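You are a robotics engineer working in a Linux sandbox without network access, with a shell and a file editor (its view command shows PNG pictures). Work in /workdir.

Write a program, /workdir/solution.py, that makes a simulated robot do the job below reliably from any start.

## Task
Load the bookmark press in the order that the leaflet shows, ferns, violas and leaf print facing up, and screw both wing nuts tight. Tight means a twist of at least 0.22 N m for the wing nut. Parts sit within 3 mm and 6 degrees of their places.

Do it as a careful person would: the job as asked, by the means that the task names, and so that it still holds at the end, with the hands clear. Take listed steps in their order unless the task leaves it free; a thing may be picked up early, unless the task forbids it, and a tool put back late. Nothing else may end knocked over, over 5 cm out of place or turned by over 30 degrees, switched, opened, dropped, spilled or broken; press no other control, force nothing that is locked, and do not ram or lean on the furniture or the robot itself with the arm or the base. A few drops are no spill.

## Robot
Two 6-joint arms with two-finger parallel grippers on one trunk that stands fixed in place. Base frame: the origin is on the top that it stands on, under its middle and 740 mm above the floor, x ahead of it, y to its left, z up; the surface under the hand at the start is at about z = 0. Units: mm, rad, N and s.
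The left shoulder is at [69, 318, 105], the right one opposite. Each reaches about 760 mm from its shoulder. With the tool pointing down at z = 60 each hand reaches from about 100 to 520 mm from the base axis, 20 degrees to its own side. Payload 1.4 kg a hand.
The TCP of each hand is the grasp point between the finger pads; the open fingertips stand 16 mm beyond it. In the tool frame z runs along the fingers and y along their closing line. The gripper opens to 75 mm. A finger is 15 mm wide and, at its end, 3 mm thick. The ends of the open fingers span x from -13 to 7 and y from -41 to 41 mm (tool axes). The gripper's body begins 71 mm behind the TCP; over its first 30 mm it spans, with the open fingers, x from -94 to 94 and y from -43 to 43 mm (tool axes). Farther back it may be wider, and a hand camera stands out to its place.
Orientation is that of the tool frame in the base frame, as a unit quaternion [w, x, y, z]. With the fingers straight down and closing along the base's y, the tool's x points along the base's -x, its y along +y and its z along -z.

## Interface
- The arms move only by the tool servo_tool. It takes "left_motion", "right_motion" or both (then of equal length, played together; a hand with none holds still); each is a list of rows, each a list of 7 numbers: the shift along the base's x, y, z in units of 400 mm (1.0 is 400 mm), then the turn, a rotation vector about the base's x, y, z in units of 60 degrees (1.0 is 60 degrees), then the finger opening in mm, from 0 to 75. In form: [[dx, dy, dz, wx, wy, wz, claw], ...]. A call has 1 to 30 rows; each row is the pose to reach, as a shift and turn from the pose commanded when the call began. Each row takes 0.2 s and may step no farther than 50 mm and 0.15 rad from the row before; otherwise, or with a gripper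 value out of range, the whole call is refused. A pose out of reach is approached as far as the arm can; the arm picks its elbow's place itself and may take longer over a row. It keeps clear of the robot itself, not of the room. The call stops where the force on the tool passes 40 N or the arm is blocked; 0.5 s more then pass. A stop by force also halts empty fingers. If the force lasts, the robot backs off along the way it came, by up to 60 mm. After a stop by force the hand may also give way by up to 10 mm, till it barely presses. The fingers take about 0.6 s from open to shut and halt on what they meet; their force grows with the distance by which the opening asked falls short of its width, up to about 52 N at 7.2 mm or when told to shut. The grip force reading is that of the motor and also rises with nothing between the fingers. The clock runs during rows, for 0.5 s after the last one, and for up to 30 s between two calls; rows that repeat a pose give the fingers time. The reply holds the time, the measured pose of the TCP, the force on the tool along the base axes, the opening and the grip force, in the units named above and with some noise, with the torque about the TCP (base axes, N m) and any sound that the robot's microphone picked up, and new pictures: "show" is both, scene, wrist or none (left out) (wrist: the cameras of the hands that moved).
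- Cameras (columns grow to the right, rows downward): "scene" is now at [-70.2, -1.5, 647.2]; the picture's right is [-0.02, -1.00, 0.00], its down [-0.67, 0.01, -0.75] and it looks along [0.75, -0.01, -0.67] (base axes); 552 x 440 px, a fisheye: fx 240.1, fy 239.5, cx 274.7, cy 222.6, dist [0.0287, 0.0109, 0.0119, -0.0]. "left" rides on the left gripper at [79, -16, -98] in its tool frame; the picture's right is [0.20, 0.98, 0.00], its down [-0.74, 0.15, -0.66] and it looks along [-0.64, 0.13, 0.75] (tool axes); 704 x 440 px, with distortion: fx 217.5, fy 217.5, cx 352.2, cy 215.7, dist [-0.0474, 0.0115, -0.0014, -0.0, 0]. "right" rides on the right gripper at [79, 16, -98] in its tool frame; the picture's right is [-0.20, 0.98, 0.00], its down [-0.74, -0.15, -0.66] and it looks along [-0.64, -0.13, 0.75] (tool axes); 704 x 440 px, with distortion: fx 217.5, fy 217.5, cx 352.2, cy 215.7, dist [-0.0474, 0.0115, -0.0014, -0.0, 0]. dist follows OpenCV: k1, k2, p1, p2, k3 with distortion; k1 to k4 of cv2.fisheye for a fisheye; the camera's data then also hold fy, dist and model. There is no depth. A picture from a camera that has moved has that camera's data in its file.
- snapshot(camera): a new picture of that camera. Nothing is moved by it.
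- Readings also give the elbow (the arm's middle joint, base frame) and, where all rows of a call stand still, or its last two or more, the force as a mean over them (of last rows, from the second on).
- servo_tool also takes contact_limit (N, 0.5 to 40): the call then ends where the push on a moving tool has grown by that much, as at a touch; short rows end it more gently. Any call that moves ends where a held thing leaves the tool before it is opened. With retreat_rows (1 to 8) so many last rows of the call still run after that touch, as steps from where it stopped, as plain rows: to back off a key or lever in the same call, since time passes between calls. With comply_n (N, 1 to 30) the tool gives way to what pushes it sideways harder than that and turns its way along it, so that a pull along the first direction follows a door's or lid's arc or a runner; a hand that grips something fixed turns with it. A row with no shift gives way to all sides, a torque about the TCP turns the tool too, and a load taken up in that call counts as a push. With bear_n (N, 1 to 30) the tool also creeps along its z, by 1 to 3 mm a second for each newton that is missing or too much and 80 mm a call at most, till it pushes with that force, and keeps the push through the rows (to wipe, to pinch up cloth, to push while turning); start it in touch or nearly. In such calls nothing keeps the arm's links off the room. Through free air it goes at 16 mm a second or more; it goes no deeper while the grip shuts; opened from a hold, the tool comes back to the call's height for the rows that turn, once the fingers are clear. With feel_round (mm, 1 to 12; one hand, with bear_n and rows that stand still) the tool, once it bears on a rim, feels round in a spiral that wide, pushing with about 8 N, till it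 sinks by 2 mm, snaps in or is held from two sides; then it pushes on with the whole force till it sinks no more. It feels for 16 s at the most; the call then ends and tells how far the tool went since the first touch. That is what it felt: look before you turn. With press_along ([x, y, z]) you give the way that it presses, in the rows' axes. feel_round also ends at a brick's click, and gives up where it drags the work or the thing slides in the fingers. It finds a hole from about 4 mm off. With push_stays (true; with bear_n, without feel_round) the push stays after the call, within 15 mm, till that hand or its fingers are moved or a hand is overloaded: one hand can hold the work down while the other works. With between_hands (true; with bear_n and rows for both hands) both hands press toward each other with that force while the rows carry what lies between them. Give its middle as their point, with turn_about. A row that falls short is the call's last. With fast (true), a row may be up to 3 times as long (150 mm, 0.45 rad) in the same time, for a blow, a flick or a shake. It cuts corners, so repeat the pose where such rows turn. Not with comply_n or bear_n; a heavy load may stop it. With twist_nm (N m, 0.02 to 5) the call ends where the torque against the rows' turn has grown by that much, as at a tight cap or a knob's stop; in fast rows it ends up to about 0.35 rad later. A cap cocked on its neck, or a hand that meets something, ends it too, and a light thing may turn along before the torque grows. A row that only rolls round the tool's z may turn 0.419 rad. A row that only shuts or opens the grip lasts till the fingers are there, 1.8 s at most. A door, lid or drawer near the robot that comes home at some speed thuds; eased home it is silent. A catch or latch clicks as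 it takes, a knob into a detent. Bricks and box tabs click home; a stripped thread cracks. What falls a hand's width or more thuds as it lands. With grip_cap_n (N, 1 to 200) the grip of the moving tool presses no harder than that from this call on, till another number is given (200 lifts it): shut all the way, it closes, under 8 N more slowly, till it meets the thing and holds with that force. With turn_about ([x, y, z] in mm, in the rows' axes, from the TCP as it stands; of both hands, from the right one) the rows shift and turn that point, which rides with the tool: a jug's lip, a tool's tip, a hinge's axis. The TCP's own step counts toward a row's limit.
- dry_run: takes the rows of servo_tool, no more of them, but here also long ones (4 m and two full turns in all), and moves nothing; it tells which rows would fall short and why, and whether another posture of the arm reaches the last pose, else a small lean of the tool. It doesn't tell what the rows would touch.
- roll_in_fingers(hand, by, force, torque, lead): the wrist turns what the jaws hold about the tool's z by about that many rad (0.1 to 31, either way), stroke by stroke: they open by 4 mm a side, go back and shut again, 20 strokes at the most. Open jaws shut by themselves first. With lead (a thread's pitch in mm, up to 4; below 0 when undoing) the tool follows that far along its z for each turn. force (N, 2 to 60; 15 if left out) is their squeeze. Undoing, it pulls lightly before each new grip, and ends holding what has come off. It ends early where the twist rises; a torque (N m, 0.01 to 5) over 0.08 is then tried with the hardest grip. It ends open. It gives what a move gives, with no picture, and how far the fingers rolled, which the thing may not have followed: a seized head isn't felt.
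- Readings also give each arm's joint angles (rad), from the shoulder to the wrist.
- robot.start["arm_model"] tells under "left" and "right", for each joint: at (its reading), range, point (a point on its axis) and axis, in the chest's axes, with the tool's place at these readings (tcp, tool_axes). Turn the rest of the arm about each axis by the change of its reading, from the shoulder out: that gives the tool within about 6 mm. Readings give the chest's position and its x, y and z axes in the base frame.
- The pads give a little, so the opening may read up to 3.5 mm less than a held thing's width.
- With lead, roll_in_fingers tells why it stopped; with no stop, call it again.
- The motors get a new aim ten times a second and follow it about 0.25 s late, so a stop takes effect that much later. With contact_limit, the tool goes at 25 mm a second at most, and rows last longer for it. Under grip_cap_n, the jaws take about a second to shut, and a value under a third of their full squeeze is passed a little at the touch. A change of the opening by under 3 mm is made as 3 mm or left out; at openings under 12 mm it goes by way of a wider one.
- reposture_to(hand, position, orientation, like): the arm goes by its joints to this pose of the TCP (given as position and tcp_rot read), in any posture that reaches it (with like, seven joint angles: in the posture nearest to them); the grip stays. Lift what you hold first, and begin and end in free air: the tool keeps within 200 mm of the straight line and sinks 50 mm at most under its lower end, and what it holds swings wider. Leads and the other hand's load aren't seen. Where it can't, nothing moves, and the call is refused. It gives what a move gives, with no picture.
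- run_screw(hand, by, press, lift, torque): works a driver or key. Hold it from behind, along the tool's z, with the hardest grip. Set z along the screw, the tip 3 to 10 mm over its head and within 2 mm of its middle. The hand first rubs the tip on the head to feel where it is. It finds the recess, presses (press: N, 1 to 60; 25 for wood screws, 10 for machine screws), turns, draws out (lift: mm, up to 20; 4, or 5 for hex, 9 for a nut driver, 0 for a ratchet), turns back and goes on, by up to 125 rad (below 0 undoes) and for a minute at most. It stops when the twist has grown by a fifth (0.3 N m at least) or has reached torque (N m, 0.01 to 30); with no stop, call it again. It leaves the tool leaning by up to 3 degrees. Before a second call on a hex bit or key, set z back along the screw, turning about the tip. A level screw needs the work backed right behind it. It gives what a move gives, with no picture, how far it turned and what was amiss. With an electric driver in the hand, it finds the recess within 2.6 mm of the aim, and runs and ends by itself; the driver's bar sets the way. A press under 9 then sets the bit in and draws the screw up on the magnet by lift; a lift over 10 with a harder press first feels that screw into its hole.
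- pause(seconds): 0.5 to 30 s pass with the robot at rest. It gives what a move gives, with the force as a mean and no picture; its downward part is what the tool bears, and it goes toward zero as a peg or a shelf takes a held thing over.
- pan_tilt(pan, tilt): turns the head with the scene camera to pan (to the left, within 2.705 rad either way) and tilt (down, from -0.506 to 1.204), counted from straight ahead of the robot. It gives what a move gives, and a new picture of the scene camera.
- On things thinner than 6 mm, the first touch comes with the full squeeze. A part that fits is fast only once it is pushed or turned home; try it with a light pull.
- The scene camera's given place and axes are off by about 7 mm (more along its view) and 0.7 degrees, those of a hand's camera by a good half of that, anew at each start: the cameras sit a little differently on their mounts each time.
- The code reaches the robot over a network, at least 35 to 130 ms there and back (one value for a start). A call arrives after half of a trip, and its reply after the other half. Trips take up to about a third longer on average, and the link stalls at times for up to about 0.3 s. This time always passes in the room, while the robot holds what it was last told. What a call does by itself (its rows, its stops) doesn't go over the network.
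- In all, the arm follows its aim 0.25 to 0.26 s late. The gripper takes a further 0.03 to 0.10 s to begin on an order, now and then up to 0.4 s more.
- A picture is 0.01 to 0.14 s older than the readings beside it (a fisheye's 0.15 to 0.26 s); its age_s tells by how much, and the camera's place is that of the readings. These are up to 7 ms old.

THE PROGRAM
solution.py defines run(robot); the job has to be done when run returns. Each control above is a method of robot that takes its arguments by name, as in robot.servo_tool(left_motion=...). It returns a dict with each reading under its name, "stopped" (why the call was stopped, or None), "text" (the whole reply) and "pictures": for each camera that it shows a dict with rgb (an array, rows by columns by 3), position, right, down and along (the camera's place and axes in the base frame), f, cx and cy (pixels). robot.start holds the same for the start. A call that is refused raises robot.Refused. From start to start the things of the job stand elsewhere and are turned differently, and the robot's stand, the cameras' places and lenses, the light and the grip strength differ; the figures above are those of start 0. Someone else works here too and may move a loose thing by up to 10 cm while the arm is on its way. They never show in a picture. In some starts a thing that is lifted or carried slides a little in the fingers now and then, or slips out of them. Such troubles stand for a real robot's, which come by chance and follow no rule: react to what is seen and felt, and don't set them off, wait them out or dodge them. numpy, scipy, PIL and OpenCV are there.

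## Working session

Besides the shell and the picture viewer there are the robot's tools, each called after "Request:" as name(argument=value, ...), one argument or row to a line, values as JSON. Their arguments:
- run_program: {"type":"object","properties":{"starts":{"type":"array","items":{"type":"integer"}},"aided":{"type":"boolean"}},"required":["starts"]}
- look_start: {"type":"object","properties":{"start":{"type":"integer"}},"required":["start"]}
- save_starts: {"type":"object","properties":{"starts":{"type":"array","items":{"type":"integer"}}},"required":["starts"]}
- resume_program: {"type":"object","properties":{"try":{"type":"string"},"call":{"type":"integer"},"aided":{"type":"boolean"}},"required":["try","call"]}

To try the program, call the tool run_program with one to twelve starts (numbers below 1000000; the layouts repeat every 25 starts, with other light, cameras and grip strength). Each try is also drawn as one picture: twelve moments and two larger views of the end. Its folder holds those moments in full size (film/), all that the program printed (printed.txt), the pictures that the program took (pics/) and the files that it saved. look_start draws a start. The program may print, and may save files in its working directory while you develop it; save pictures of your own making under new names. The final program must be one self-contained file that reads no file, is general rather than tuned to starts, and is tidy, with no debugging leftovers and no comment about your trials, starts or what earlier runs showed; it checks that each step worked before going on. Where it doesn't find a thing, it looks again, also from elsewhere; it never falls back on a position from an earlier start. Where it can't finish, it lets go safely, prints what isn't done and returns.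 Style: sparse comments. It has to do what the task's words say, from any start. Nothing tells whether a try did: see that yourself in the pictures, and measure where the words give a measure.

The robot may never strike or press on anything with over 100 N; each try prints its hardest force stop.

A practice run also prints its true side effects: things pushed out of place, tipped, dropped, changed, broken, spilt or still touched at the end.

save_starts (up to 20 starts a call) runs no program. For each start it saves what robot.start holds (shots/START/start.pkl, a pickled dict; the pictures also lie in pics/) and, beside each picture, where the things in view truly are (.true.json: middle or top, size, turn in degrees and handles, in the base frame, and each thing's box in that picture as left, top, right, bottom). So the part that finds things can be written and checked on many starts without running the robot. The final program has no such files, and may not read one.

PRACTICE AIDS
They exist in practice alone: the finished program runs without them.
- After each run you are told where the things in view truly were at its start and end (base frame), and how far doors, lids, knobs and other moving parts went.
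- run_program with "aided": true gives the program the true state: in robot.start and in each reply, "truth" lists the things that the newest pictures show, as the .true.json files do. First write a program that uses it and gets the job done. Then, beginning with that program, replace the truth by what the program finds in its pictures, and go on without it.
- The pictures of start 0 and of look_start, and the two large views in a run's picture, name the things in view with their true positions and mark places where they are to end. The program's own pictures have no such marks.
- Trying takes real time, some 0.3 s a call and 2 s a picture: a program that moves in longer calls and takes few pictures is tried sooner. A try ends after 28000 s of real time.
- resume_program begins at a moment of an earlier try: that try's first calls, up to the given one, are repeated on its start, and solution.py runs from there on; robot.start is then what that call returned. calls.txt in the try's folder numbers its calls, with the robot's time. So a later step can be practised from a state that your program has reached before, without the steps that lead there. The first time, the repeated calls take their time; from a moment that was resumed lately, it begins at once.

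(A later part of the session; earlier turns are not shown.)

```bash
cd /workdir && cat src/f_survey.py src/g_room.py src/h_watch.py
```

```text
# ---------------------------------------------------------------- the map and the arms' errors

VIEW_NOISE = np.diag(np.r_[[.35] * 3, [.1 * DEG] * 3] ** 2)
SHAPE_NOISE = np.diag(np.r_[.15, .15, .4, .5 * DEG, .15 * DEG, .08 * DEG] ** 2)


def box_distance(points, low, high):
    beyond = np.maximum(np.subtract(low, points), points - high)
    return norm(np.maximum(beyond, 0)) + np.minimum(beyond.max(-1), 0)


class Thing:
    """A thing as long as it lies still; once it has moved, a new one takes over."""

    def __init__(self, kind, T, spread):
        self.kind, self.print = kind, kind if kind in LOOKS else None
        self.model, self.boxes = SHAPES[kind]
        self.top = {'base': BASE_TOP, 'board': BOARD_TOP}.get(kind, 0.)
        self.expect(T, spread)

    def expect(self, T, spread):
        self.pose, self.prior, self.spread, self.present = T, T, spread, True
        self.stiffness = np.linalg.inv(covariance(spread))
        return self

    def at(self, T, spread):
        return copy.copy(self).expect(T, spread)

    def face(self):
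        return self.pose @ shift(z=self.top)

    def middle(self):
        return apply(self.pose, self.corners().mean(0))

    def distance(self, points):
        return np.min([box_distance(apply(inv(self.pose), points), *box) for box in self.boxes], 0)

    def corners(self):
        return np.vstack([box_corners(*box) for box in self.boxes])

    def balls(self):
        """Balls (x, y, z, radius) that cover the thing."""
        balls = []
        for low, high in np.array(self.boxes, float):
            radius = (high - low).min() / 2
            lines = [np.linspace(a + radius, b - radius, int(np.ceil((b - a - 2 * radius) / 24)) + 1)
                     for a, b in zip(low, high)]
            balls += [(*centre, radius) for centre in itertools.product(*lines)]
        return np.array(balls)


class Survey:
    """Estimates the arms' errors and the things' poses together from all wrist pictures."""

    def __init__(self, hands):
        self.hands, self.things, self.views = hands, [], []
        self.solve()

    def columns(self, item):
        size = len(ERROR_SPREAD)
        if isinstance(item, Hand):
            return np.arange(size) + size * self.hands.index(item)
        return np.arange(6) + size * len(self.hands) + 6 * self.things.index(item)

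    def add(self, thing):
        self.things.append(thing)
        self.covariance = block_diag(self.covariance, np.linalg.inv(thing.stiffness))
        return thing

    def renew(self, thing, T, spread):
        thing.present = False
        return self.add(thing.at(T, spread))

    def doubt(self, view, thing):
        """Covariance of the thing's pose as it should appear in the view."""
        carry = adjoint(inv(thing.pose) @ view.camera)
        slope = np.c_[-carry @ view.hand.camera_slopes([view])[0], np.eye(6)]
        used = np.r_[self.columns(view.hand), self.columns(thing)]
        return slope @ self.covariance[np.ix_(used, used)] @ slope.T + carry @ VIEW_NOISE @ carry.T + SHAPE_NOISE

    def sight(self, view, thing, widen=2.):
        view.sightings.pop(thing, None)
        if view.outline(thing.model, thing.pose)[4] < .3 or norm(view.eye(thing.pose)) > 450:
            return None
        fit = locate(view, thing.model, thing.pose, self.doubt(view, thing) * widen ** 2)
        if thing.print and not resembles(view, fit.pose @ shift(z=thing.top), thing.print):
            fit.score = 0.
        if fit.score > (.45 if thing.print else .36) and fit.share > .3:
            sizes, ways = np.linalg.eigh(np.linalg.solve(np.eye(6) + fit.information @ SHAPE_NOISE, fit.information))
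            view.sightings[thing] = (inv(view.camera) @ fit.pose, (ways * np.sqrt(abs(sizes))).T)
        return fit

    def take(self, view):
        view.sightings, view.things = {}, [thing for thing in self.things if thing.present and thing.model]
        self.views.append(view)
        view.fits = {thing: self.sight(view, thing) for thing in view.things}
        self.solve()
        return view

    def review(self, views):
        for view in views:
            view.fits = {thing: self.sight(view, thing) for thing in view.things}
        self.solve()

    def solve(self, scales=(30, 10, 4, 4)):
        for scale in scales:
            normal = block_diag(*[np.diag(ERROR_SPREAD ** -2.)] * len(self.hands), *[t.stiffness for t in self.things])
            pull = -normal @ np.concatenate([hand.errors for hand in self.hands]
                                            + [log6(inv(t.prior) @ t.pose) for t in self.things])
            for hand in self.hands:
                views = [view for view in self.views if view.hand is hand and view.sightings]
                for view, slope in zip(views, hand.camera_slopes(views) if views else ()):
                    used = np.concatenate([self.columns(item) for item in (hand, *view.sightings)])
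                    rows, misses, trust = self.equations(view, slope, scale)
                    normal[np.ix_(used, used)] += rows.T @ trust @ rows
                    pull[used] -= rows.T @ trust @ misses
            self.covariance = np.linalg.inv(normal)
            step = self.covariance @ pull
            for hand in self.hands:
                hand.errors = hand.errors + step[self.columns(hand)]
            for thing in self.things:
                thing.pose = thing.pose @ exp6(step[self.columns(thing)])
            for view in self.views:
                view.hand.place_view(view)

    @staticmethod
    def equations(view, slope, scale):
        roots, carries, misses, view.astray = [], [], [], {}
        for thing, (local, root) in view.sightings.items():
            carry, miss = root @ adjoint(inv(local)), root @ log6(inv(view.camera @ local) @ thing.pose)
            view.astray[thing] = np.sqrt(miss @ np.linalg.solve(np.eye(6) + carry @ VIEW_NOISE @ carry.T, miss))
            weight = 1 / np.hypot(1, view.astray[thing] / scale)
            roots.append(weight * root), carries.append(weight * carry), misses.append(weight * miss)
        carries = np.vstack(carries)
        trust = np.linalg.inv(np.eye(len(carries)) + carries @ VIEW_NOISE @ carries.T)
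        return np.c_[-carries @ slope, block_diag(*roots)], np.concatenate(misses), trust


# ---------------------------------------------------------------- keeping clear of things

LIMBS, CRUISE, BORDER = 9, 32., 140.
COMPASS = ring(0 * Z, 1, 24)[:, :3]
PARKED = ((190, 150, 0), (240, 200, .35), (300, 140, .1))


class Room(Survey):
    def __init__(self, hands):
        super().__init__(hands)
        self.random = np.random.default_rng(0)
        known = np.vstack([(hand.foot + 60 * X, hand.home + 40 * X, hand.foot - 80 * X) for hand in hands])
        self.extent = (known @ COMPASS.T).max(0) + 72

    def all(self, *kinds):
        return [thing for thing in self.things if thing.present and (thing.kind in kinds or not kinds)]

    def other(self, hand):
        return self.hands[1 - self.hands.index(hand)]

    def admit(self, thing):
        """Widens the work area, outside which tall things may stand anywhere, to take in one of the job's things."""
        self.extent = np.maximum(self.extent, (apply(thing.pose, thing.corners()) @ COMPASS.T).max(0) + BORDER)
        return thing

    def inside(self, points):
        return (self.extent - points @ COMPASS.T).min(-1)

    def clearance(self, hand, q, gap, skip=(), loaded=False, floor=0.):
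        """Least distance of arm, gripper and load from the table, the things on it and the robot's fixed parts."""
        if not np.size(q):
            return np.zeros(np.shape(q)[:-1])
        centres, radii = hand.balls(np.reshape(q, (-1, 6)), gap, loaded)
        room = np.minimum(centres[..., 2] - floor, self.inside(centres) + 15)
        room = np.minimum(room, box_distance(centres, (-90, -35, 0), (35, 35, 800)))
        room = np.minimum(room, box_distance(centres, (-60, -60, 0), (60, 60, 60)))
        own = box_distance(centres - hand.foot, (-55, -55, -105), (55, 55, 60))
        own = np.minimum(own, norm(centres[:, :, None] - centres[:, None, -LIMBS:3 - LIMBS]).min(-1) - 40)
        room[:, :-LIMBS] = np.minimum(room, own)[:, :-LIMBS]
        room -= radii
        for thing in self.all():
            if thing not in skip:
                near = centres[..., 2] - radii < apply(thing.pose, thing.corners())[:, 2].max() + 25
                sizes = np.broadcast_to(radii, near.shape)[near]
                room[near] = np.minimum(room[near], thing.distance(centres[near]) - sizes)
        return room.min(1).reshape(np.shape(q)[:-1])

    def apart(self, hand, q, other_q):
        """Least distance between the two arms."""
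        other = self.other(hand)
        centres, radii = hand.balls(np.reshape(q, (-1, 6)), 75, True)
        others, sizes = other.balls(other_q, 75, True)
        others, sizes = np.vstack([others, other.foot, other.foot * [1, 1, .3]]), np.r_[sizes, 65, 65]
        gaps = cdist(centres.reshape(-1, 3), others) - sizes
        return (gaps.min(1).reshape(centres.shape[:2]) - radii).min(1).reshape(np.shape(q)[:-1])

    def free(self, hand, q):
        gap = hand.gap if hand.held else max(hand.gap, hand.opening)
        room = np.minimum(self.clearance(hand, q, gap, loaded=True, floor=CRUISE),
                          self.apart(hand, q, self.other(hand).q) - 15)
        return room if hand.calibrated else room - 15

    def route(self, hand, goal, margin=16.):
        """Joint-space stops of a short way to the goal that keeps clear of everything."""
        begin = hand.aim
        tight = np.minimum(self.free(hand, np.array([begin, goal])) - 2, margin)
        ends = forward(np.array([begin, goal]), hand.foot)[0]

        def lengths(nodes):
            points = apply(forward(nodes, hand.foot)[0], [(0, 0, 0), (100, 0, -100)])
            return cdist(*[points.reshape(len(nodes), -1)] * 2) + 60 * cdist(nodes, nodes) + 60

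        def passable(a, b):
            path = np.linspace(a, b, int(lengths(np.array([a, b]))[0, 1] / 22) + 3)
            away = norm(forward(path, hand.foot)[0][:, None, :3, 3] - ends[:, :3, 3])
            return (self.free(hand, path) > np.minimum(margin, (tight + away / 4).min(1))).all()

        nodes, checked = np.array([begin, goal]), {}
        for spread in (0, 25, 50, 90):
            if spread:
                stops = self.waypoints(hand, begin, goal, spread)
                nodes = np.vstack([nodes, stops[self.free(hand, stops) > margin + 3][:30]])
            costs = lengths(nodes)
            for _ in range(150):
                for (i, j), good in checked.items():
                    costs[i, j] *= good
                previous, stops = dijkstra(costs, indices=0, return_predecessors=True)[1], [1]
                while previous[stops[0]] >= 0:
                    stops.insert(0, previous[stops[0]])
                if stops[0]:
                    break
                for leg in zip(stops, stops[1:]):
                    if leg not in checked:
                        checked[leg] = passable(*nodes[list(leg)])
                    if not checked[leg]:
                        break
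                else:
                    return nodes[stops[1:]]
        raise Trouble(f'the {hand.name} arm has no clear way')

    def waypoints(self, hand, begin, goal, spread, count=200):
        shares = self.random.uniform(-.25, 1.25, (count, 1)).clip(0, 1)
        q = begin + shares * (goal - begin)
        places = forward(q, hand.foot)[0][:, :3, 3] + self.random.normal(size=(count, 3)) * [spread, spread, 0]
        places[:, 2] += self.random.uniform(0, 60 + spread, count)
        q[:, 3] -= (q[:, 1:4].sum(1) - np.pi + .2) * self.random.random(count) ** 2
        q[:, 3:] += self.random.normal(size=(count, 3)) * [.002, .002, .005] * spread
        q = inverse(pose(places, forward(q, hand.foot)[0][:, :3, :3]), hand.foot)
        return q[joint_room(q) > .03]

    def drive(self, hand, goal, margin=16.):
        for stop in self.route(hand, goal, margin):
            hand.run(hand.paced(np.linspace(hand.aim, stop, 30), 22 if hand.held else 32))

    def parking(self, hand):
        heading, (out, up, tilt) = np.arange(-90, 91, 15)[:, None] * DEG, np.transpose(PARKED)
        spots = hand.joints(level(*hand.foot[:2], 0, heading) @ shift(out, 0, up) @ downward(0, -tilt)).reshape(-1, 6)
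        spots = spots[joint_room(spots) > .03]
        return spots[self.free(hand, spots) > 14]

    def make_way(self, hand, stops):
        """Parks the other arm clear of the hand's way through these joint-space stops."""
        other, stops = self.other(hand), [hand.aim, *stops]
        path = np.concatenate([np.linspace(a, b, 8) for a, b in zip(stops, stops[1:])])
        if self.apart(hand, path, other.q).min() < 50:
            spots = self.parking(other)
            merits = [min(self.apart(hand, path, spot).min(), 110) - 15 * norm(spot - other.q) for spot in spots]
            if merits:
                self.drive(other, spots[np.argmax(merits)])

    def travel(self, hand, target, then=()):
        stops = hand.joints(np.array([target, *then]))
        if joint_room(stops[0]) < 0:
            raise Trouble('a pose is out of reach')
        self.make_way(hand, stops)
        self.drive(hand, stops[0])


# ---------------------------------------------------------------- looking

def spread_of(aside, up, roll, pitch, yaw):
    return np.r_[aside, aside, up, np.array([roll, pitch, yaw]) * DEG]


def standing(aside, yaw):
    return spread_of(aside, .3, .2, .2, yaw)


def posture(q):
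    return np.stack([q[..., 0], q[..., 1:4].sum(-1), q[..., 4], q[..., 5]], -1)


class Watch(Room):
    def look(self, hand):
        view = hand.look()
        view.hide_balls(*self.shade(self.other(hand), self.other(hand).q))
        if hand.held:
            view.held = self.follow_grasp(hand, view)
            for box in hand.held.boxes:
                view.hide(view.tool @ hand.grasp, box_corners(*box))
        return self.take(view)

    @staticmethod
    def follow_grasp(hand, view):
        """Measures how the held thing lies in the fingers; it may have slid or pivoted between the pads."""
        carry = adjoint(inv(hand.grasp))
        fits = [locate(view, hand.held.model, view.tool @ hand.grasp, carry @ covariance(spread) @ carry.T)
                for spread in ([1.5, 1, 1.5, 3 * DEG, 3 * DEG, 2 * DEG], [6, 1, 5, 4 * DEG, 10 * DEG, 3 * DEG])]
        fit = fits[int(fits[1].score > fits[0].score + .06)]
        if fit.score > (.45 if hand.held.print else .36):
            hand.grasp = inv(view.tool) @ fit.pose
        return fit

    @staticmethod
    def shade(hand, q):
        """Balls that cover all that the arm may hide."""
        centres, radii = hand.balls(q, 75, True)
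        return np.vstack([centres, hand.foot, hand.foot * [1, 1, .3]]), np.r_[radii + 8, 55, 65]

    @staticmethod
    def in_sight(hand, tools, points, reach=330):
        """Which of the points the camera would see from each tool pose, with the fingers as in the last picture."""
        local = apply(inv(tools @ hand.mount), points)
        shown = hand.last_view.shows(hand.last_view.pixels(local))
        return shown & (local[..., 2] > 40) & (norm(local) < reach)

    def vantages(self, hand, centre, above=0., wide=1., count=500):
        """Random clear poses from which the camera looks toward the centre."""
        yaw, pitch, lean, ahead, aside, height = self.random.uniform(
            (-np.pi, -.4, -.4, -50 * wide, -70 * wide, 85), (np.pi, .4, .4, 50, 70 * wide, 135), (count, 6)).T
        tools = level(*centre[:2], above, yaw) @ shift(ahead, aside, height) @ downward(0, pitch, lean)
        q = hand.joints(tools)
        good = np.flatnonzero(joint_room(q) > .06)[:80]
        good = good[self.clearance(hand, q[good], 75, loaded=True) > (22 if hand.calibrated else 36)]
        return tools[good], q[good]

    def tour(self, hand, things, count):
        """Looks at the things from postures as different as can be, to learn the arm's errors."""
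        hand.look()
        views, marks = [], np.concatenate([apply(t.pose, [(x, 0, 0) for x in (-90, 0, 90)]) for t in things])
        tools, q = map(np.concatenate, zip(*[self.vantages(hand, t.middle(), 10.) for t in things]))
        shown, worth = self.in_sight(hand, tools, marks), np.ones(len(marks))
        novelty = np.full(len(q), 1.2)
        for _ in range(min(count, len(q))):
            k = np.argmax((shown @ worth) ** .5 * novelty - .1 * norm(q - hand.aim))
            novelty = np.minimum(novelty, norm((posture(q) - posture(q[k])) * [1.5, 2, 2, .6]))
            with suppress(Trouble):
                self.travel(hand, tools[k])
                worth[shown[k]] *= .6
                views.append(hand.look())
                views[-1].others = self.shade(self.other(hand), self.other(hand).q)
        if len(views) < 3:
            return
        hand.find_fingers(views)
        for view in views:
            view.hide_balls(*view.others)
            self.take(view)
        self.review(views)
        self.review(views)
        hand.calibrated = sum(bool(view.sightings) for view in views) > 2

    def calibrate(self, hand):
        things = sorted(self.all(*LOOKS), key=lambda thing: norm(thing.middle() - hand.foot))
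        things = things[:1] + [thing for thing in things[1:] if norm(thing.middle() - hand.foot) < 560]
        for _ in range(2):
            if not hand.calibrated:
                self.tour(hand, things, 8)
        if not hand.calibrated:
            raise Trouble(f'the {hand.name} camera does not find the parts')

    def view_of(self, place, above=0., hand=None, radius=25., unlike=()):
        """A close picture of the place, from another side than these views."""
        marks = place + radius * np.vstack([0 * Z, ring(0 * Z, 1, 8)[:, :3]])
        hands = [hand] if hand else sorted(self.hands, key=lambda h: norm(place - h.foot) + 200 * (not h.calibrated))
        for hand, wide in itertools.product(hands, (1, 3)):
            tools, q = self.vantages(hand, place, above, wide)
            if not len(q):
                continue
            self.calibrate(hand)
            rays = (tools @ hand.mount)[:, :3, 3] - place
            merit = self.in_sight(hand, tools, marks, 480).mean(1) * 4 - norm(rays) / 100 - .15 * norm(q - hand.aim)
            for view in unlike:
                merit += 2 * np.minimum(norm(unit(rays) - unit(view.camera[:3, 3] - place)), .7)
            for k in np.argsort(-merit)[:3]:
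                with suppress(Trouble):
                    self.travel(hand, tools[k])
                    return self.look(hand)
        raise Trouble('no arm can look there')
```

```bash
cd /workdir && cat src/i_find.py
```

```text
# ---------------------------------------------------------------- finding the things

LONG_THINGS = {'base': 1, 'board': 1, 'fern': 1, 'viola': 1, 'spacer': 2, 'top': 1}
NEIGHBOURS = {'base': ('board',), 'board': ('base',), 'fern': ('viola',), 'viola': ('fern',), 'spacer': ('fern', 'top'),
              'top': ('spacer',), 'washer': ('board',), 'nut': ('board', 'base')}
PLACES = on_plane(grid(np.arange(40, 720, 20.), np.arange(-760, 761, 20.)).T, 8.)


def unplaced(kind):
    if kind not in THICKNESS:
        return Thing(kind, np.eye(4), standing(10, 4))
    if kind == 'top':
        return Thing(kind, shift(z=22.), spread_of(10, 6, 12, 4, 4))
    return Thing(kind, shift(z=REST_TOP + THICKNESS[kind]), spread_of(10, 1.5, 1, .5, 4))


class Finder(Watch):
    def __init__(self, robot):
        super().__init__([Hand(robot, name) for name in ('left', 'right')])
        self.robot, self.overviews, self.loose = robot, [], dict(LONG_THINGS, washer=2, nut=2)

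    def overview(self, pan=0.):
        self.robot.pan_tilt(pan=pan, tilt=1.)
        view = View(self.robot.snapshot(camera='scene')['pictures']['scene'])
        for hand in self.hands:
            view.hide_balls(*self.shade(hand, hand.q))
        view.hide_balls([(0, 0, 10), (-60, 0, 10)], [58, 58])
        self.overviews.append(view)
        return view

    def blank_out(self, view):
        for leaflet in self.all('leaflet'):
            view.hide(leaflet.pose, box_corners((-222, -152, 0), (222, 160, 0)))

    def uncover(self, hand):
        """Parks the arm where it hides least of what the overviews have hidden so far."""
        places = PLACES[norm(PLACES - hand.foot) < 600][::3]
        around = places[:, None] + ring(0 * Z, 70, 6)[:, :3]
        worth = .2 ** sum(view.covers(around).all(1) for view in self.overviews)
        eye = self.overviews[-1].camera[:3, 3]
        spots, rays, losses = self.parking(hand), unit(places - eye), []
        for spot in spots:
            centres, radii = self.shade(hand, spot)
            hidden = (norm(np.cross(rays[:, None], centres - eye)) < radii + 25).any(1)
            losses.append(worth @ hidden + norm(spot - hand.q))
        for k in np.argsort(losses)[:3]:
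            with suppress(Trouble):
                return self.drive(hand, spots[k])

    def overlaps(self, thing, others):
        points = apply(thing.pose, thing.balls()[:, :3]) * [1, 1, 0]
        return any((other.distance(points + other.middle() * Z) < 1).mean() > .25 for other in others)

    def explore(self):
        """Finds the leaflet and the long things with the head camera, moving the arms out of its way."""
        sought, found, leaflets = [unplaced(kind) for kind in LONG_THINGS], [], []
        for attempt in range(6):
            view = self.overview((0, 0, .3, -.3, .15, -.15)[attempt])
            if not any(fit.score > .6 and fit.share > .8 for fit in leaflets):
                leaflets.append(find_leaflet(view))
            self.things = []
            self.add(Thing('leaflet', max(leaflets, key=lambda fit: fit.score * fit.share ** .3).pose,
                           [15, 5, 12, DEG, 2 * DEG, DEG]))
            self.blank_out(view)
            found += long_things(view, sought)
            merits = []
            for merit, thing, T in sorted(found, key=lambda item: -item[0]):
                thing = thing.at(T, thing.spread * [1.2, 1.2, 1, 1, 1, .8])
                if (merit > .2 and len(self.all(thing.kind)) < LONG_THINGS[thing.kind]
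                        and not self.overlaps(thing, self.all(*LONG_THINGS))):
                    merits.append(merit)
                    self.add(self.admit(thing) if merit > .45 else thing)
            self.solve()
            if attempt and len(merits) == sum(LONG_THINGS.values()) and min(merits) > .42 - .04 * attempt:
                break
            for hand in self.hands:
                self.uncover(hand)

    def add_rests(self):
        """The rests are mostly hidden; they lie under the raised plates and toward the darker side of a lone one."""
        plates = [plate for plate in self.all('fern', 'viola', 'spacer') if plate.pose[2, 3] > 14]
        for plate in plates:
            T, sides = level(*plate.pose[:2, 3], 0, yaw_of(plate.pose)), [0]
            if sum(norm(other.middle() - plate.middle()) < 100 for other in plates) == 1:
                strip = on_plane(grid(np.arange(-64, 65, 8), np.arange(32, 105, 6)).T, 3.)
                sides.append(min((-1, 1), key=lambda side: self.brightness(apply(T, strip * [1, side, 1]))))
            for side in sides:
                self.add(Thing('rest', T @ shift(y=side * 76.), standing(2, 1)))

    def brightness(self, points):
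        points = points[np.min([thing.distance(points + 10 * Z) for thing in self.all(*LOOKS)], 0) > 12]
        values = np.concatenate([patch(view, np.eye(4), points[view.covers(points)])[:, 0] - table_tone(view)[0]
                                 for view in self.overviews + self.views])
        return np.median(values) if len(values) else 0.

    def vacant(self, places, kind):
        """Which places are not taken by a known thing of this kind, by the press's studs or by the leaflet."""
        room = [thing.distance(places) - 8 for thing in self.all(kind, 'leaflet')]
        room += [norm(places - apply(base.pose, (x, 0, 52))) - 25 for base in self.all('base') for x in (-STUD_X, STUD_X)]
        room += [norm((places - hand.foot)[:, :2]) - 60 for hand in self.hands]
        return np.min(room, 0) > 0

    def spot_nut(self, views, near, radius):
        places = near * [1, 1, 0] + on_plane(grid(*[np.arange(-radius, radius + 1, 5.)] * 2).T, 9.)
        places = places[self.vacant(places, 'nut')]
        for _ in range(3):
            merits = brass_spots(views, places) if len(places) else np.zeros(1)
            if merits.max() < .25:
                return None
            place = places[np.argmax(merits)]
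            close = [self.view_of(place)]
            close.append(self.view_of(place, unlike=close))
            nearby = place + grid(*[np.arange(-18, 19, 3.)] * 2, (0, 6, 12, 20)).T
            merit, T = nut_pose(close, nearby[np.argmax(brass_spots(close, nearby))], self.random)
            if merit > .55:
                nut = self.add(self.settled_nut(T))
                for view in close:
                    view.things.append(nut)
                self.review(close)
                return nut
            places = places[norm(places - place) > 30]

    @staticmethod
    def settled_nut(T):
        """The nut near this pose, taken to stand or lie on the table where it nearly does."""
        hub, axis = apply(T, HUB_HEIGHT / 2 * Z), T[:3, 2]
        if axis[2] > .9 and hub[2] < 8:
            return Thing('nut', level(*hub[:2], 0, yaw_of(T)), spread_of(2, .3, .5, .5, 8))
        if abs(axis[2]) < .3 and hub[2] < 11:
            flat = pose(on_plane(hub[:2], HUB_RADIUS + .1), rot(np.cross(axis, unit(axis * [1, 1, 0]))) @ T[:3, :3])
            doubt = np.diag(np.r_[2, 2, .5, np.array([8, 8, 8]) * DEG] ** 2)
            doubt[3:, 3:] -= np.outer(*[np.cross(Z, flat[:3, 2])] * 2) * (7.4 * DEG) ** 2
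            carry = adjoint(shift(z=HUB_HEIGHT / 2) @ pose(axes=flat[:3, :3].T))
            return Thing('nut', flat @ shift(z=-HUB_HEIGHT / 2), carry @ doubt @ carry.T)
        return Thing('nut', T, spread_of(2, 2, 8, 8, 8))

    def spot_washer(self, views, near, radius):
        steps = np.arange(-radius, radius + 1, 2.5)
        places = near * [1, 1, 0] + grid(steps, steps, (WASHER_THICK, 10, WASHER_TOP)).T
        places = places[self.vacant(places, 'washer')]
        for _ in range(3):
            merits = washer_merit(views, pose(places)) if len(places) else np.zeros(1)
            if merits.max() < .15:
                return None
            place = places[np.argmax(merits)]
            close = [self.view_of(place)]
            close.append(self.view_of(place, unlike=close))
            nearby = place * [1, 1, 0] + grid(*[np.arange(-16, 17, 2.)] * 2, np.arange(2, 27, 2.)).T
            centre = nearby[np.argmax(washer_merit(close, pose(nearby)))]
            washer = self.add(Thing('washer', pose(centre), spread_of(2, 2, 2, 2, .1)))
            for view in close:
                view.things.append(washer)
            self.review(close)
            if all(washer in view.sightings for view in close) and washer_merit(close, washer.pose[None])[0] > .12:
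                return washer
            washer.present, places = False, places[norm((places - place)[:, :2]) > 20]

    def spot_long(self, view, lost):
        self.blank_out(view)
        if lost.kind in THICKNESS:
            sought = [lost.at(shift(z=z), spread_of(8, 8, 10, 5, 4)) for z in (14., 40.)]
        else:
            sought = [lost.at(np.eye(4), standing(8, 4))]
        for merit, thing, T in sorted(sum((long_things(view, [one]) for one in sought), []), key=lambda item: -item[0]):
            thing = thing.at(T, thing.spread)
            twins = [other for other in self.all(*LOOKS) if other.print == thing.print]
            if merit > .25 and not self.overlaps(thing, twins):
                self.add(thing)
                with suppress(Trouble):
                    close = [self.view_of(thing.middle(), 30., radius=70.)]
                    close.append(self.view_of(thing.middle(), 30., radius=70., unlike=close))
                    self.review(close)
                    if all(thing in one.sightings for one in close):
                        return thing
                thing.present = False

    def spot(self, lost, views, near, radius):
        if lost.print:
            return self.spot_long(views[-1], lost)
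        return (self.spot_nut if lost.kind == 'nut' else self.spot_washer)(views, near, radius)

    def search(self, lost, anchors, views=()):
        """Finds a thing whose place is not known: in these views, then looking ever farther around the anchors."""
        lost.present, seen, middle = False, [], np.mean(anchors, 0)
        found = self.spot(lost, views, middle, 300 if len(views) > 2 else 130) if views else None
        places = PLACES[self.inside(PLACES) > BORDER - 50]
        for attempt in range(12):
            if found:
                break
            with suppress(Trouble):
                if attempt % 4 == 2 and lost.kind != 'washer':
                    for hand in self.hands:
                        self.uncover(hand)
                    found = self.spot(lost, [self.overview()], middle, 400)
                    continue
                fresh = np.min([norm(places - place) for place in seen] + [np.full(len(places), 150)], 0)
                seen.append(places[np.argmax(3 * fresh - cdist(places, anchors).min(1))])
                found = self.spot(lost, [self.view_of(seen[-1], 50., radius=90.)], seen[-1], 160)
        if not found:
            raise Trouble(f'a {lost.kind} cannot be found')
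        return self.admit(found)

    def recognise(self, view, thing):
        """The thing as this close view shows it, or None if it is not there."""
        if thing.kind == 'nut':
            return thing if evidence([view], 'nut', thing.pose[None], NUT_BODY).mean() > .45 else None
        if thing.kind == 'washer':
            return thing if thing in view.sightings and washer_merit([view], thing.pose[None])[0] > .05 else None
        near = view.fits.get(thing)
        spread = np.maximum(np.sqrt(np.diag(covariance(thing.spread))), spread_of(8, 0, 0, 0, 4))
        wide = locate(view, thing.model, thing.pose, spread)
        if (wide.score > max(.5, near.score + .07 if near else 0) and wide.share > .3
                and resembles(view, wide.pose @ shift(z=thing.top), thing.print)):
            view.sightings.pop(thing, None)
            thing = self.renew(thing, wide.pose, spread)
            view.things.append(thing)
            view.fits[thing] = self.sight(view, thing)
            self.solve()
        return thing if thing in view.sightings and view.astray[thing] < 10 else None

    def confirm(self, view, thing):
        """The thing as this view or one from another side shows it; it is searched for if it has gone."""
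        views, place = [view], thing.middle()
        for second in (False, True):
            if second:
                views.append(self.view_of(place, place[2], radius=70. if thing.print else 25., unlike=views))
            found = self.recognise(views[-1], thing)
            if found:
                return self.admit(found)
            thing = self.things[-1] if not thing.present else thing
            views[-1].sightings.pop(thing, None)
        return self.search(thing, [place], views)

    def gather(self, kind, views=()):
        """Searches till as many loose things of this kind are known as there are."""
        while len(self.all(kind)) < self.loose[kind]:
            gone = [thing for thing in self.things if thing.kind == kind and not thing.present][-1:]
            anchors = gone + self.all(*NEIGHBOURS[kind]) or self.all()
            self.search(gone[0] if gone else unplaced(kind), [thing.middle() for thing in anchors], views)

    def take_stock(self):
        if not self.views:
            self.explore()
        self.calibrate(min(self.hands, key=lambda hand: sum(norm(t.middle() - hand.foot) for t in self.all())))
        for thing in self.all(*LONG_THINGS):
            if sum(thing in view.sightings for view in self.views) > 1:
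                self.admit(thing)
            elif not self.recognise(self.view_of(thing.middle(), 15., radius=70.), thing):
                thing.present = False
        for kind in LONG_THINGS:
            self.gather(kind)
        self.gather('nut', self.overviews + self.views)
        self.add_rests()
        for seat in self.all('board')[0].pose @ WASHER_SEATS:
            washer = self.add(Thing('washer', seat, standing(1.5, .1)))
            for view in self.views:
                view.things.append(washer)
                self.sight(view, washer)
        self.solve()
```

```bash
cd /workdir && cat src/j_carry.py
```

```text
# ---------------------------------------------------------------- carrying

Grip = namedtuple('Grip', 'opening force width')
GRIPS = dict.fromkeys(('fern', 'viola', 'spacer'), Grip(63, 10, 49.6))
GRIPS.update(top=Grip(63, 25, 49.6), base=Grip(63, 35, 49.6), washer=Grip(36, 12, 22.8), nut=Grip(54, 18, 38.6))

# Poses to put a thing in, their costs, the heights above them that it passes, the tool's greatest tilt, and the hands.
Goals = namedtuple('Goals', 'poses costs heights tilt hands')
Plan = namedtuple('Plan', 'cost hand thing tool goal')


def wing_grip(tilt=0., end=0., depth=6.5):
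    return shift(z=WING_WIDEST) @ turn(X, tilt) @ turn(Z, end + np.pi / 2) @ DOWN @ shift(z=depth - TIP)


def grips(kind):
    """Tool poses in a thing's frame at which it can be gripped, and how awkward each is."""
    if kind == 'nut':
        end, tilt, roll, less = grid((0, np.pi), np.arange(-175, 181, 5) * DEG, (0, -.2, .2), (0, 1.2))
        depth = np.where(abs(tilt) < .1, 6.5, 4.5) - less
        return turn(Z, roll) @ wing_grip(tilt, end, depth), 15 * abs(roll) + less
    if kind == 'washer':
        yaw, pitch, depth = grid(np.arange(24) * 15 * DEG, np.arange(-32, 33, 8) * DEG, (5, 3, 1.6, .8))
        tips, costs = turn(Z, yaw) @ shift(z=-depth) @ downward(0, pitch), abs(pitch) / (8 * DEG) + 5 - depth
    elif kind == 'base':
        end, offset, pitch = grid((0, np.pi), (0, 12), np.arange(-16, 17, 4) * DEG)
        tips, costs = turn(Z, end) @ shift(-offset, 0, 7) @ downward(0, pitch), abs(pitch) / (6 * DEG) + offset / 12
    else:
        end, offset, pitch, lean, less = grid((0, np.pi), (-20, 0, 14, 28, 48, 72), np.arange(-24, 25, 6) * DEG,
                                              np.arange(-12, 13, 3) * DEG, (0, 2, 3.7))
        thin = THICKNESS[kind] < 5
        depth = np.where(lean, 5.3, 6.5 if thin else 8) + 25 * abs(np.sin(lean)) - less
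        tips = turn(Z, end) @ shift(-offset, 0, -depth) @ downward(0, pitch, lean)
        costs = abs(pitch) / (12 * DEG) + abs(lean) / (3 * DEG) + abs(offset - 20) / (30 if thin else 15) + 1.5 * less
    return tips @ shift(z=-TIP), costs


def tilt_of(tools):
    return np.arccos(np.clip(-tools[..., 2, 2], -1, 1))


def strain(hand, tools, heights, least=.03):
    """How hard it is for the arm to hold these poses at these heights above them; infinite if it cannot."""
    room = np.min([joint_room(hand.joints(shift(z=height) @ tools)) for height in heights], 0)
    costs = 12 * np.maximum(.2 - room, 0) + norm(tools[..., :2, 3] - hand.foot[:2]) / 200 + tilt_of(tools)
    return np.where(room > least, costs, np.inf)


def settled(thing, T):
    """The thing as it comes to rest when it is let go in this pose on the table."""
    if thing.kind != 'nut':
        return thing.at(T, standing(3, 3 if thing.print else .1))
    nut = Finder.settled_nut(level(*T[:2, 3], 0, yaw_of(T)) if T[2, 2] > .8 else T)
    return nut.at(nut.pose, covariance(nut.spread) * 2.5)


class Carrier(Finder):
    def roomy(self, hand, tools, heights, opening, skip):
        q = hand.joints(np.array([shift(z=height) @ tools for height in heights]))
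        return self.clearance(hand, q, opening, skip, floor=-2.2).min(0) > 2.5

    def placings(self, hand, thing, tools, costs, goals, slack=0.):
        """Plans that put a thing held by one of these grips at one of the goals, the cheapest first."""
        ends = goals.poses[:, None] @ tools
        goal, tool = np.nonzero(tilt_of(ends) < goals.tilt + slack)
        if not len(goal):
            return
        ends = ends[goal, tool]
        totals = costs[tool] + goals.costs[goal] + strain(hand, ends, goals.heights, .005 if slack else .03)
        order, used = np.argsort(totals)[:min(600, np.isfinite(totals).sum())], set()
        skip = [*self.all('base')] if goals.poses[0, 2, 3] > 40 else []
        for begin in range(0, len(order), 60):
            batch = order[begin:begin + 60]
            clear = self.roomy(hand, shift(z=10 * slack) @ ends[batch], goals.heights, GRIPS[thing.kind].opening,
                               skip + [thing] + self.all(thing.kind) * (not thing.present and thing.kind == 'base'))
            for k in batch[clear]:
                if goal[k] not in used:
                    used.add(goal[k])
                    yield Plan(totals[k], hand, thing, tools[tool[k]], goals.poses[goal[k]])

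    def plans(self, thing, goals, count=1):
        """The cheapest ways to take the thing and put it at one of the goals."""
        found, (tools, costs) = [], grips(thing.kind)
        upright = tilt_of(thing.pose @ tools) < 50 * DEG
        tools, costs = tools[upright], costs[upright]
        for hand in goals.hands:
            totals = costs + strain(hand, thing.pose @ tools, (0, 14)) + .5 * (not hand.calibrated)
            usable = np.argsort(totals)[:min(900, np.isfinite(totals).sum())]
            usable = usable[self.roomy(hand, thing.pose @ tools[usable], (0, 14), GRIPS[thing.kind].opening, [thing])]
            usable = usable[::len(usable) * len(goals.poses) // 60000 + 1]
            found += itertools.islice(self.placings(hand, thing, tools[usable], totals[usable], goals), count)
        return sorted(found, key=lambda plan: plan.cost)

    def elbow_room(self, thing, poses):
        """Distance of the thing in these poses from all other things, the robot's feet and the area's border."""
        balls = thing.balls()
        points = apply(poses, balls[:, :3])
        room = [other.distance(points * [1, 1, .2]) for other in self.all() if other is not thing]
        room += [norm(points[..., :2] - foot[:2]) - 75 for foot in (0 * Z, *(hand.foot for hand in self.hands))]
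        return (np.min(room + [self.inside(points) - BORDER + 30], 0) - balls[:, 3]).min(-1)

    def table_goals(self, thing, upright=False):
        """Random free places on the table; a nut rights itself if it is let go leaning a little."""
        x, y, yaw, lean = self.random.uniform((100, -600, -np.pi, -25 * DEG), (560, 600, np.pi, 25 * DEG), (6000, 4)).T
        poses, costs = level(x, y, 0, yaw), 0 * x
        if upright:
            poses, costs = shift(z=HUB_RADIUS * abs(np.sin(lean)) + .3) @ poses @ turn(X, lean), abs(lean) / (8 * DEG)
        elif thing.kind == 'nut':
            poses = shift(z=HUB_RADIUS + .3) @ poses @ turn(X, np.sign(lean) * np.pi / 2) @ shift(z=-HUB_HEIGHT / 2)
        else:
            poses = shift(z=.3 - thing.corners()[:, 2].min()) @ poses
        room = self.elbow_room(thing, poses)
        costs = costs + np.maximum(40 - room, 0) / 10 + norm(poses[:, :3, 3] - self.all('base')[0].middle()) / 300
        good = np.flatnonzero(room > 14)[:700]
        return Goals(poses[good], costs[good], (0, 14), 48 * DEG, self.hands)

    def detour(self, thing, goals, stages=2):
        """A plan that sets the thing down where it can be taken on to the goals, after so many stages at most."""
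        thing.present, was = False, thing.present
        try:
            for upright in (True, False) if thing.kind == 'nut' and stages > 1 else (thing.kind == 'nut',):
                for plan in self.plans(thing, self.table_goals(thing, upright), 10):
                    moved = settled(thing, plan.goal)
                    if self.plans(moved, goals) if upright or thing.kind != 'nut' else self.detour(moved, goals, 1):
                        return plan
        finally:
            thing.present = was

    def pick_up(self, plan):
        """Takes the thing, unless a last look shows that it lies too far from where it was planned."""
        hand, thing, grip = plan.hand, plan.thing, GRIPS[plan.thing.kind]
        self.calibrate(hand)
        hand.opening, planned = grip.opening + 6, thing.pose @ plan.tool
        self.travel(hand, hand.raised(planned, 45), [planned])
        view = self.look(hand)
        thing = self.confirm(view, thing)
        target = thing.pose @ plan.tool
        if view is not hand.last_view:
            self.travel(hand, hand.raised(planned, 45), [planned])
        if norm(log6(inv(planned) @ target) * [1, 1, 1, 30, 30, 30]) > 6:
            return False
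        hand.opening = grip.opening
        hand.creep(target, (14, 9, 5, 2, 0))
        hand.grip(0, grip_cap_n=grip.force)
        if abs(hand.gap - grip.width) > 3.5:
            self.renew(thing, thing.pose, np.sqrt(np.diag(covariance(thing.spread))) + standing(3, 3))
            raise Trouble(f'the fingers missed the {thing.kind}')
        hand.held, hand.grasp, thing.present = thing, inv(hand.tool()) @ thing.pose, False
        hand.glide(shift(z=14) @ target, hand.raised(target, 45), step=12.)
        self.inspect(hand)
        return True

    def inspect(self, hand):
        view = self.look(hand)
        if abs(hand.gap - GRIPS[hand.held.kind].width) > 4:
            raise Trouble(f'the {hand.held.kind} has slipped')
        return view

    def goal_for(self, hand, goals):
        """The best goal for the thing as it now lies in the fingers."""
        for plan in self.placings(hand, hand.held, inv(hand.grasp)[None], np.zeros(1), goals, 8 * DEG):
            return plan.goal
        raise Trouble(f'the {hand.held.kind} lies awkwardly in the fingers')

    def let_go(self, hand):
        hand.grip(GRIPS[hand.held.kind].opening + 2)
        hand.held = None
        hand.glide(shift(z=20) @ hand.aimed(), hand.raised(hand.aimed(), 45))

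    def set_down(self, hand, goal):
        thing = hand.held
        self.travel(hand, hand.raised(goal @ inv(hand.grasp), 45), [goal @ inv(hand.grasp)])
        self.inspect(hand)
        hand.creep(goal @ inv(hand.grasp), (12, 6, 2.5, 0))
        thing = self.add(settled(thing, goal))
        self.let_go(hand)
        return self.confirm(self.look(hand), thing)

    def lay_aside(self, hand, near=None):
        """Sets the held thing down on the table, if it can be at the given pose or near it."""
        uprights = (True, False) if near is None else (near[2, 2] > .8,)
        for upright in uprights if hand.held.kind == 'nut' else (False,):
            goals = self.table_goals(hand.held, upright)
            if near is not None:
                poses = np.concatenate([near[None], goals.poses])
                goals = goals._replace(poses=poses, costs=np.r_[-2, goals.costs] + norm(poses - near)[:, :3].sum(1) / 50)
            for plan in self.placings(hand, hand.held, inv(hand.grasp)[None], np.zeros(1), goals, 2 * DEG):
                return self.set_down(hand, plan.goal)
        raise Trouble(f'there is no place for the {hand.held.kind}')

    def drags(self, thing):
        """Hand, first tool pose and stroke of ways to draw the thing nearer with shut fingers, the best first."""
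        level_frame = level(*thing.middle()[:2], 0, yaw_of(thing.pose))
        heading, yaw, lean, back, length = grid(np.arange(4) * 90 * DEG, np.arange(12) * 30 * DEG,
                                                np.arange(0, 43, 6) * DEG, (6, 10, 15), (45, 75))
        ways = (level_frame @ turn(Z, heading))[:, :3, 0]
        corners = apply(thing.pose, thing.corners())
        behind = (ways @ (thing.middle() - corners).T).max(1) + back
        tips = (thing.middle() - behind[:, None] * ways) * [1, 1, 0] + max(thing.middle()[2] - 5, 2) * Z
        strokes = (length + back)[:, None] * ways
        points = apply(thing.pose, thing.balls()[:, :3]) + .7 * strokes[:, None]
        blocked = np.min([other.distance(points).min(1) for other in self.all() if other is not thing], 0) < 1
        found = []
        for hand in self.hands:
            out = unit((thing.middle() - hand.foot) * [1, 1, 0])
            tools = pose(tips, rot(np.outer(lean, np.cross(out, Z)))) @ downward(yaw) @ shift(z=-TIP)
            costs = (strain(hand, tools, (0, 14)) + strain(hand, pose(strokes) @ tools, (0,)) + strokes @ out / 8
                     + 2 * lean + back / 5 + np.where(blocked | (strokes @ out > -20), np.inf, 0))
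            best = np.argsort(costs)[:min(300, np.isfinite(costs).sum())]
            best = best[self.roomy(hand, tools[best], (0, 8), 2, ())]
            for share in (.5, 1):
                best = best[self.roomy(hand, pose(share * strokes[best]) @ tools[best], (0,), 2, [thing])]
            found += [(costs[k], hand, inv(thing.pose) @ tools[k], strokes[k], length[k]) for k in best[:1]]
        return sorted(found, key=lambda drag: drag[0])

    def drag(self, thing):
        for _, hand, tool, stroke, length in self.drags(thing):
            self.calibrate(hand)
            hand.opening, planned = 40., thing.pose @ tool
            self.travel(hand, hand.raised(planned, 45), [planned])
            view = self.look(hand)
            thing = self.confirm(view, thing)
            if view is hand.last_view and norm((thing.pose @ tool - planned)[:3, 3]) < 6:
                hand.grip(0, grip_cap_n=10)
                hand.creep(thing.pose @ tool, (14, 9, 5, 2, 0), [(0, 0, TIP)])
                spread = np.maximum(np.sqrt(np.diag(covariance(thing.spread))), standing(8, 8))
                thing = self.renew(thing, pose(length * unit(stroke)) @ thing.pose, spread)
                hand.nudge(stroke, 6.)
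                hand.glide(pose(8 * Z - 4 * unit(stroke)) @ hand.aimed(), hand.raised(hand.aimed(), 45))
                hand.grip(60)
            return True
        return False

    def fetch(self, kind, goals):
        """Takes a thing in a hand that can put it at one of the goals, by way of the table if need be."""
        for _ in range(9):
            self.gather(kind)
            things = self.all(kind)
            direct = sorted((plan for thing in things for plan in self.plans(thing, goals())), key=lambda p: p.cost)
            if direct:
                if self.pick_up(direct[0]):
                    return direct[0].hand
                continue
            detours = sorted(filter(None, (self.detour(thing, goals()) for thing in things)), key=lambda p: p.cost)
            if detours:
                if self.pick_up(detours[0]):
                    self.lay_aside(detours[0].hand, detours[0].goal)
            elif not any(self.drag(thing) for thing in things):
                break
        raise Trouble(f'the {kind} cannot be taken')
```

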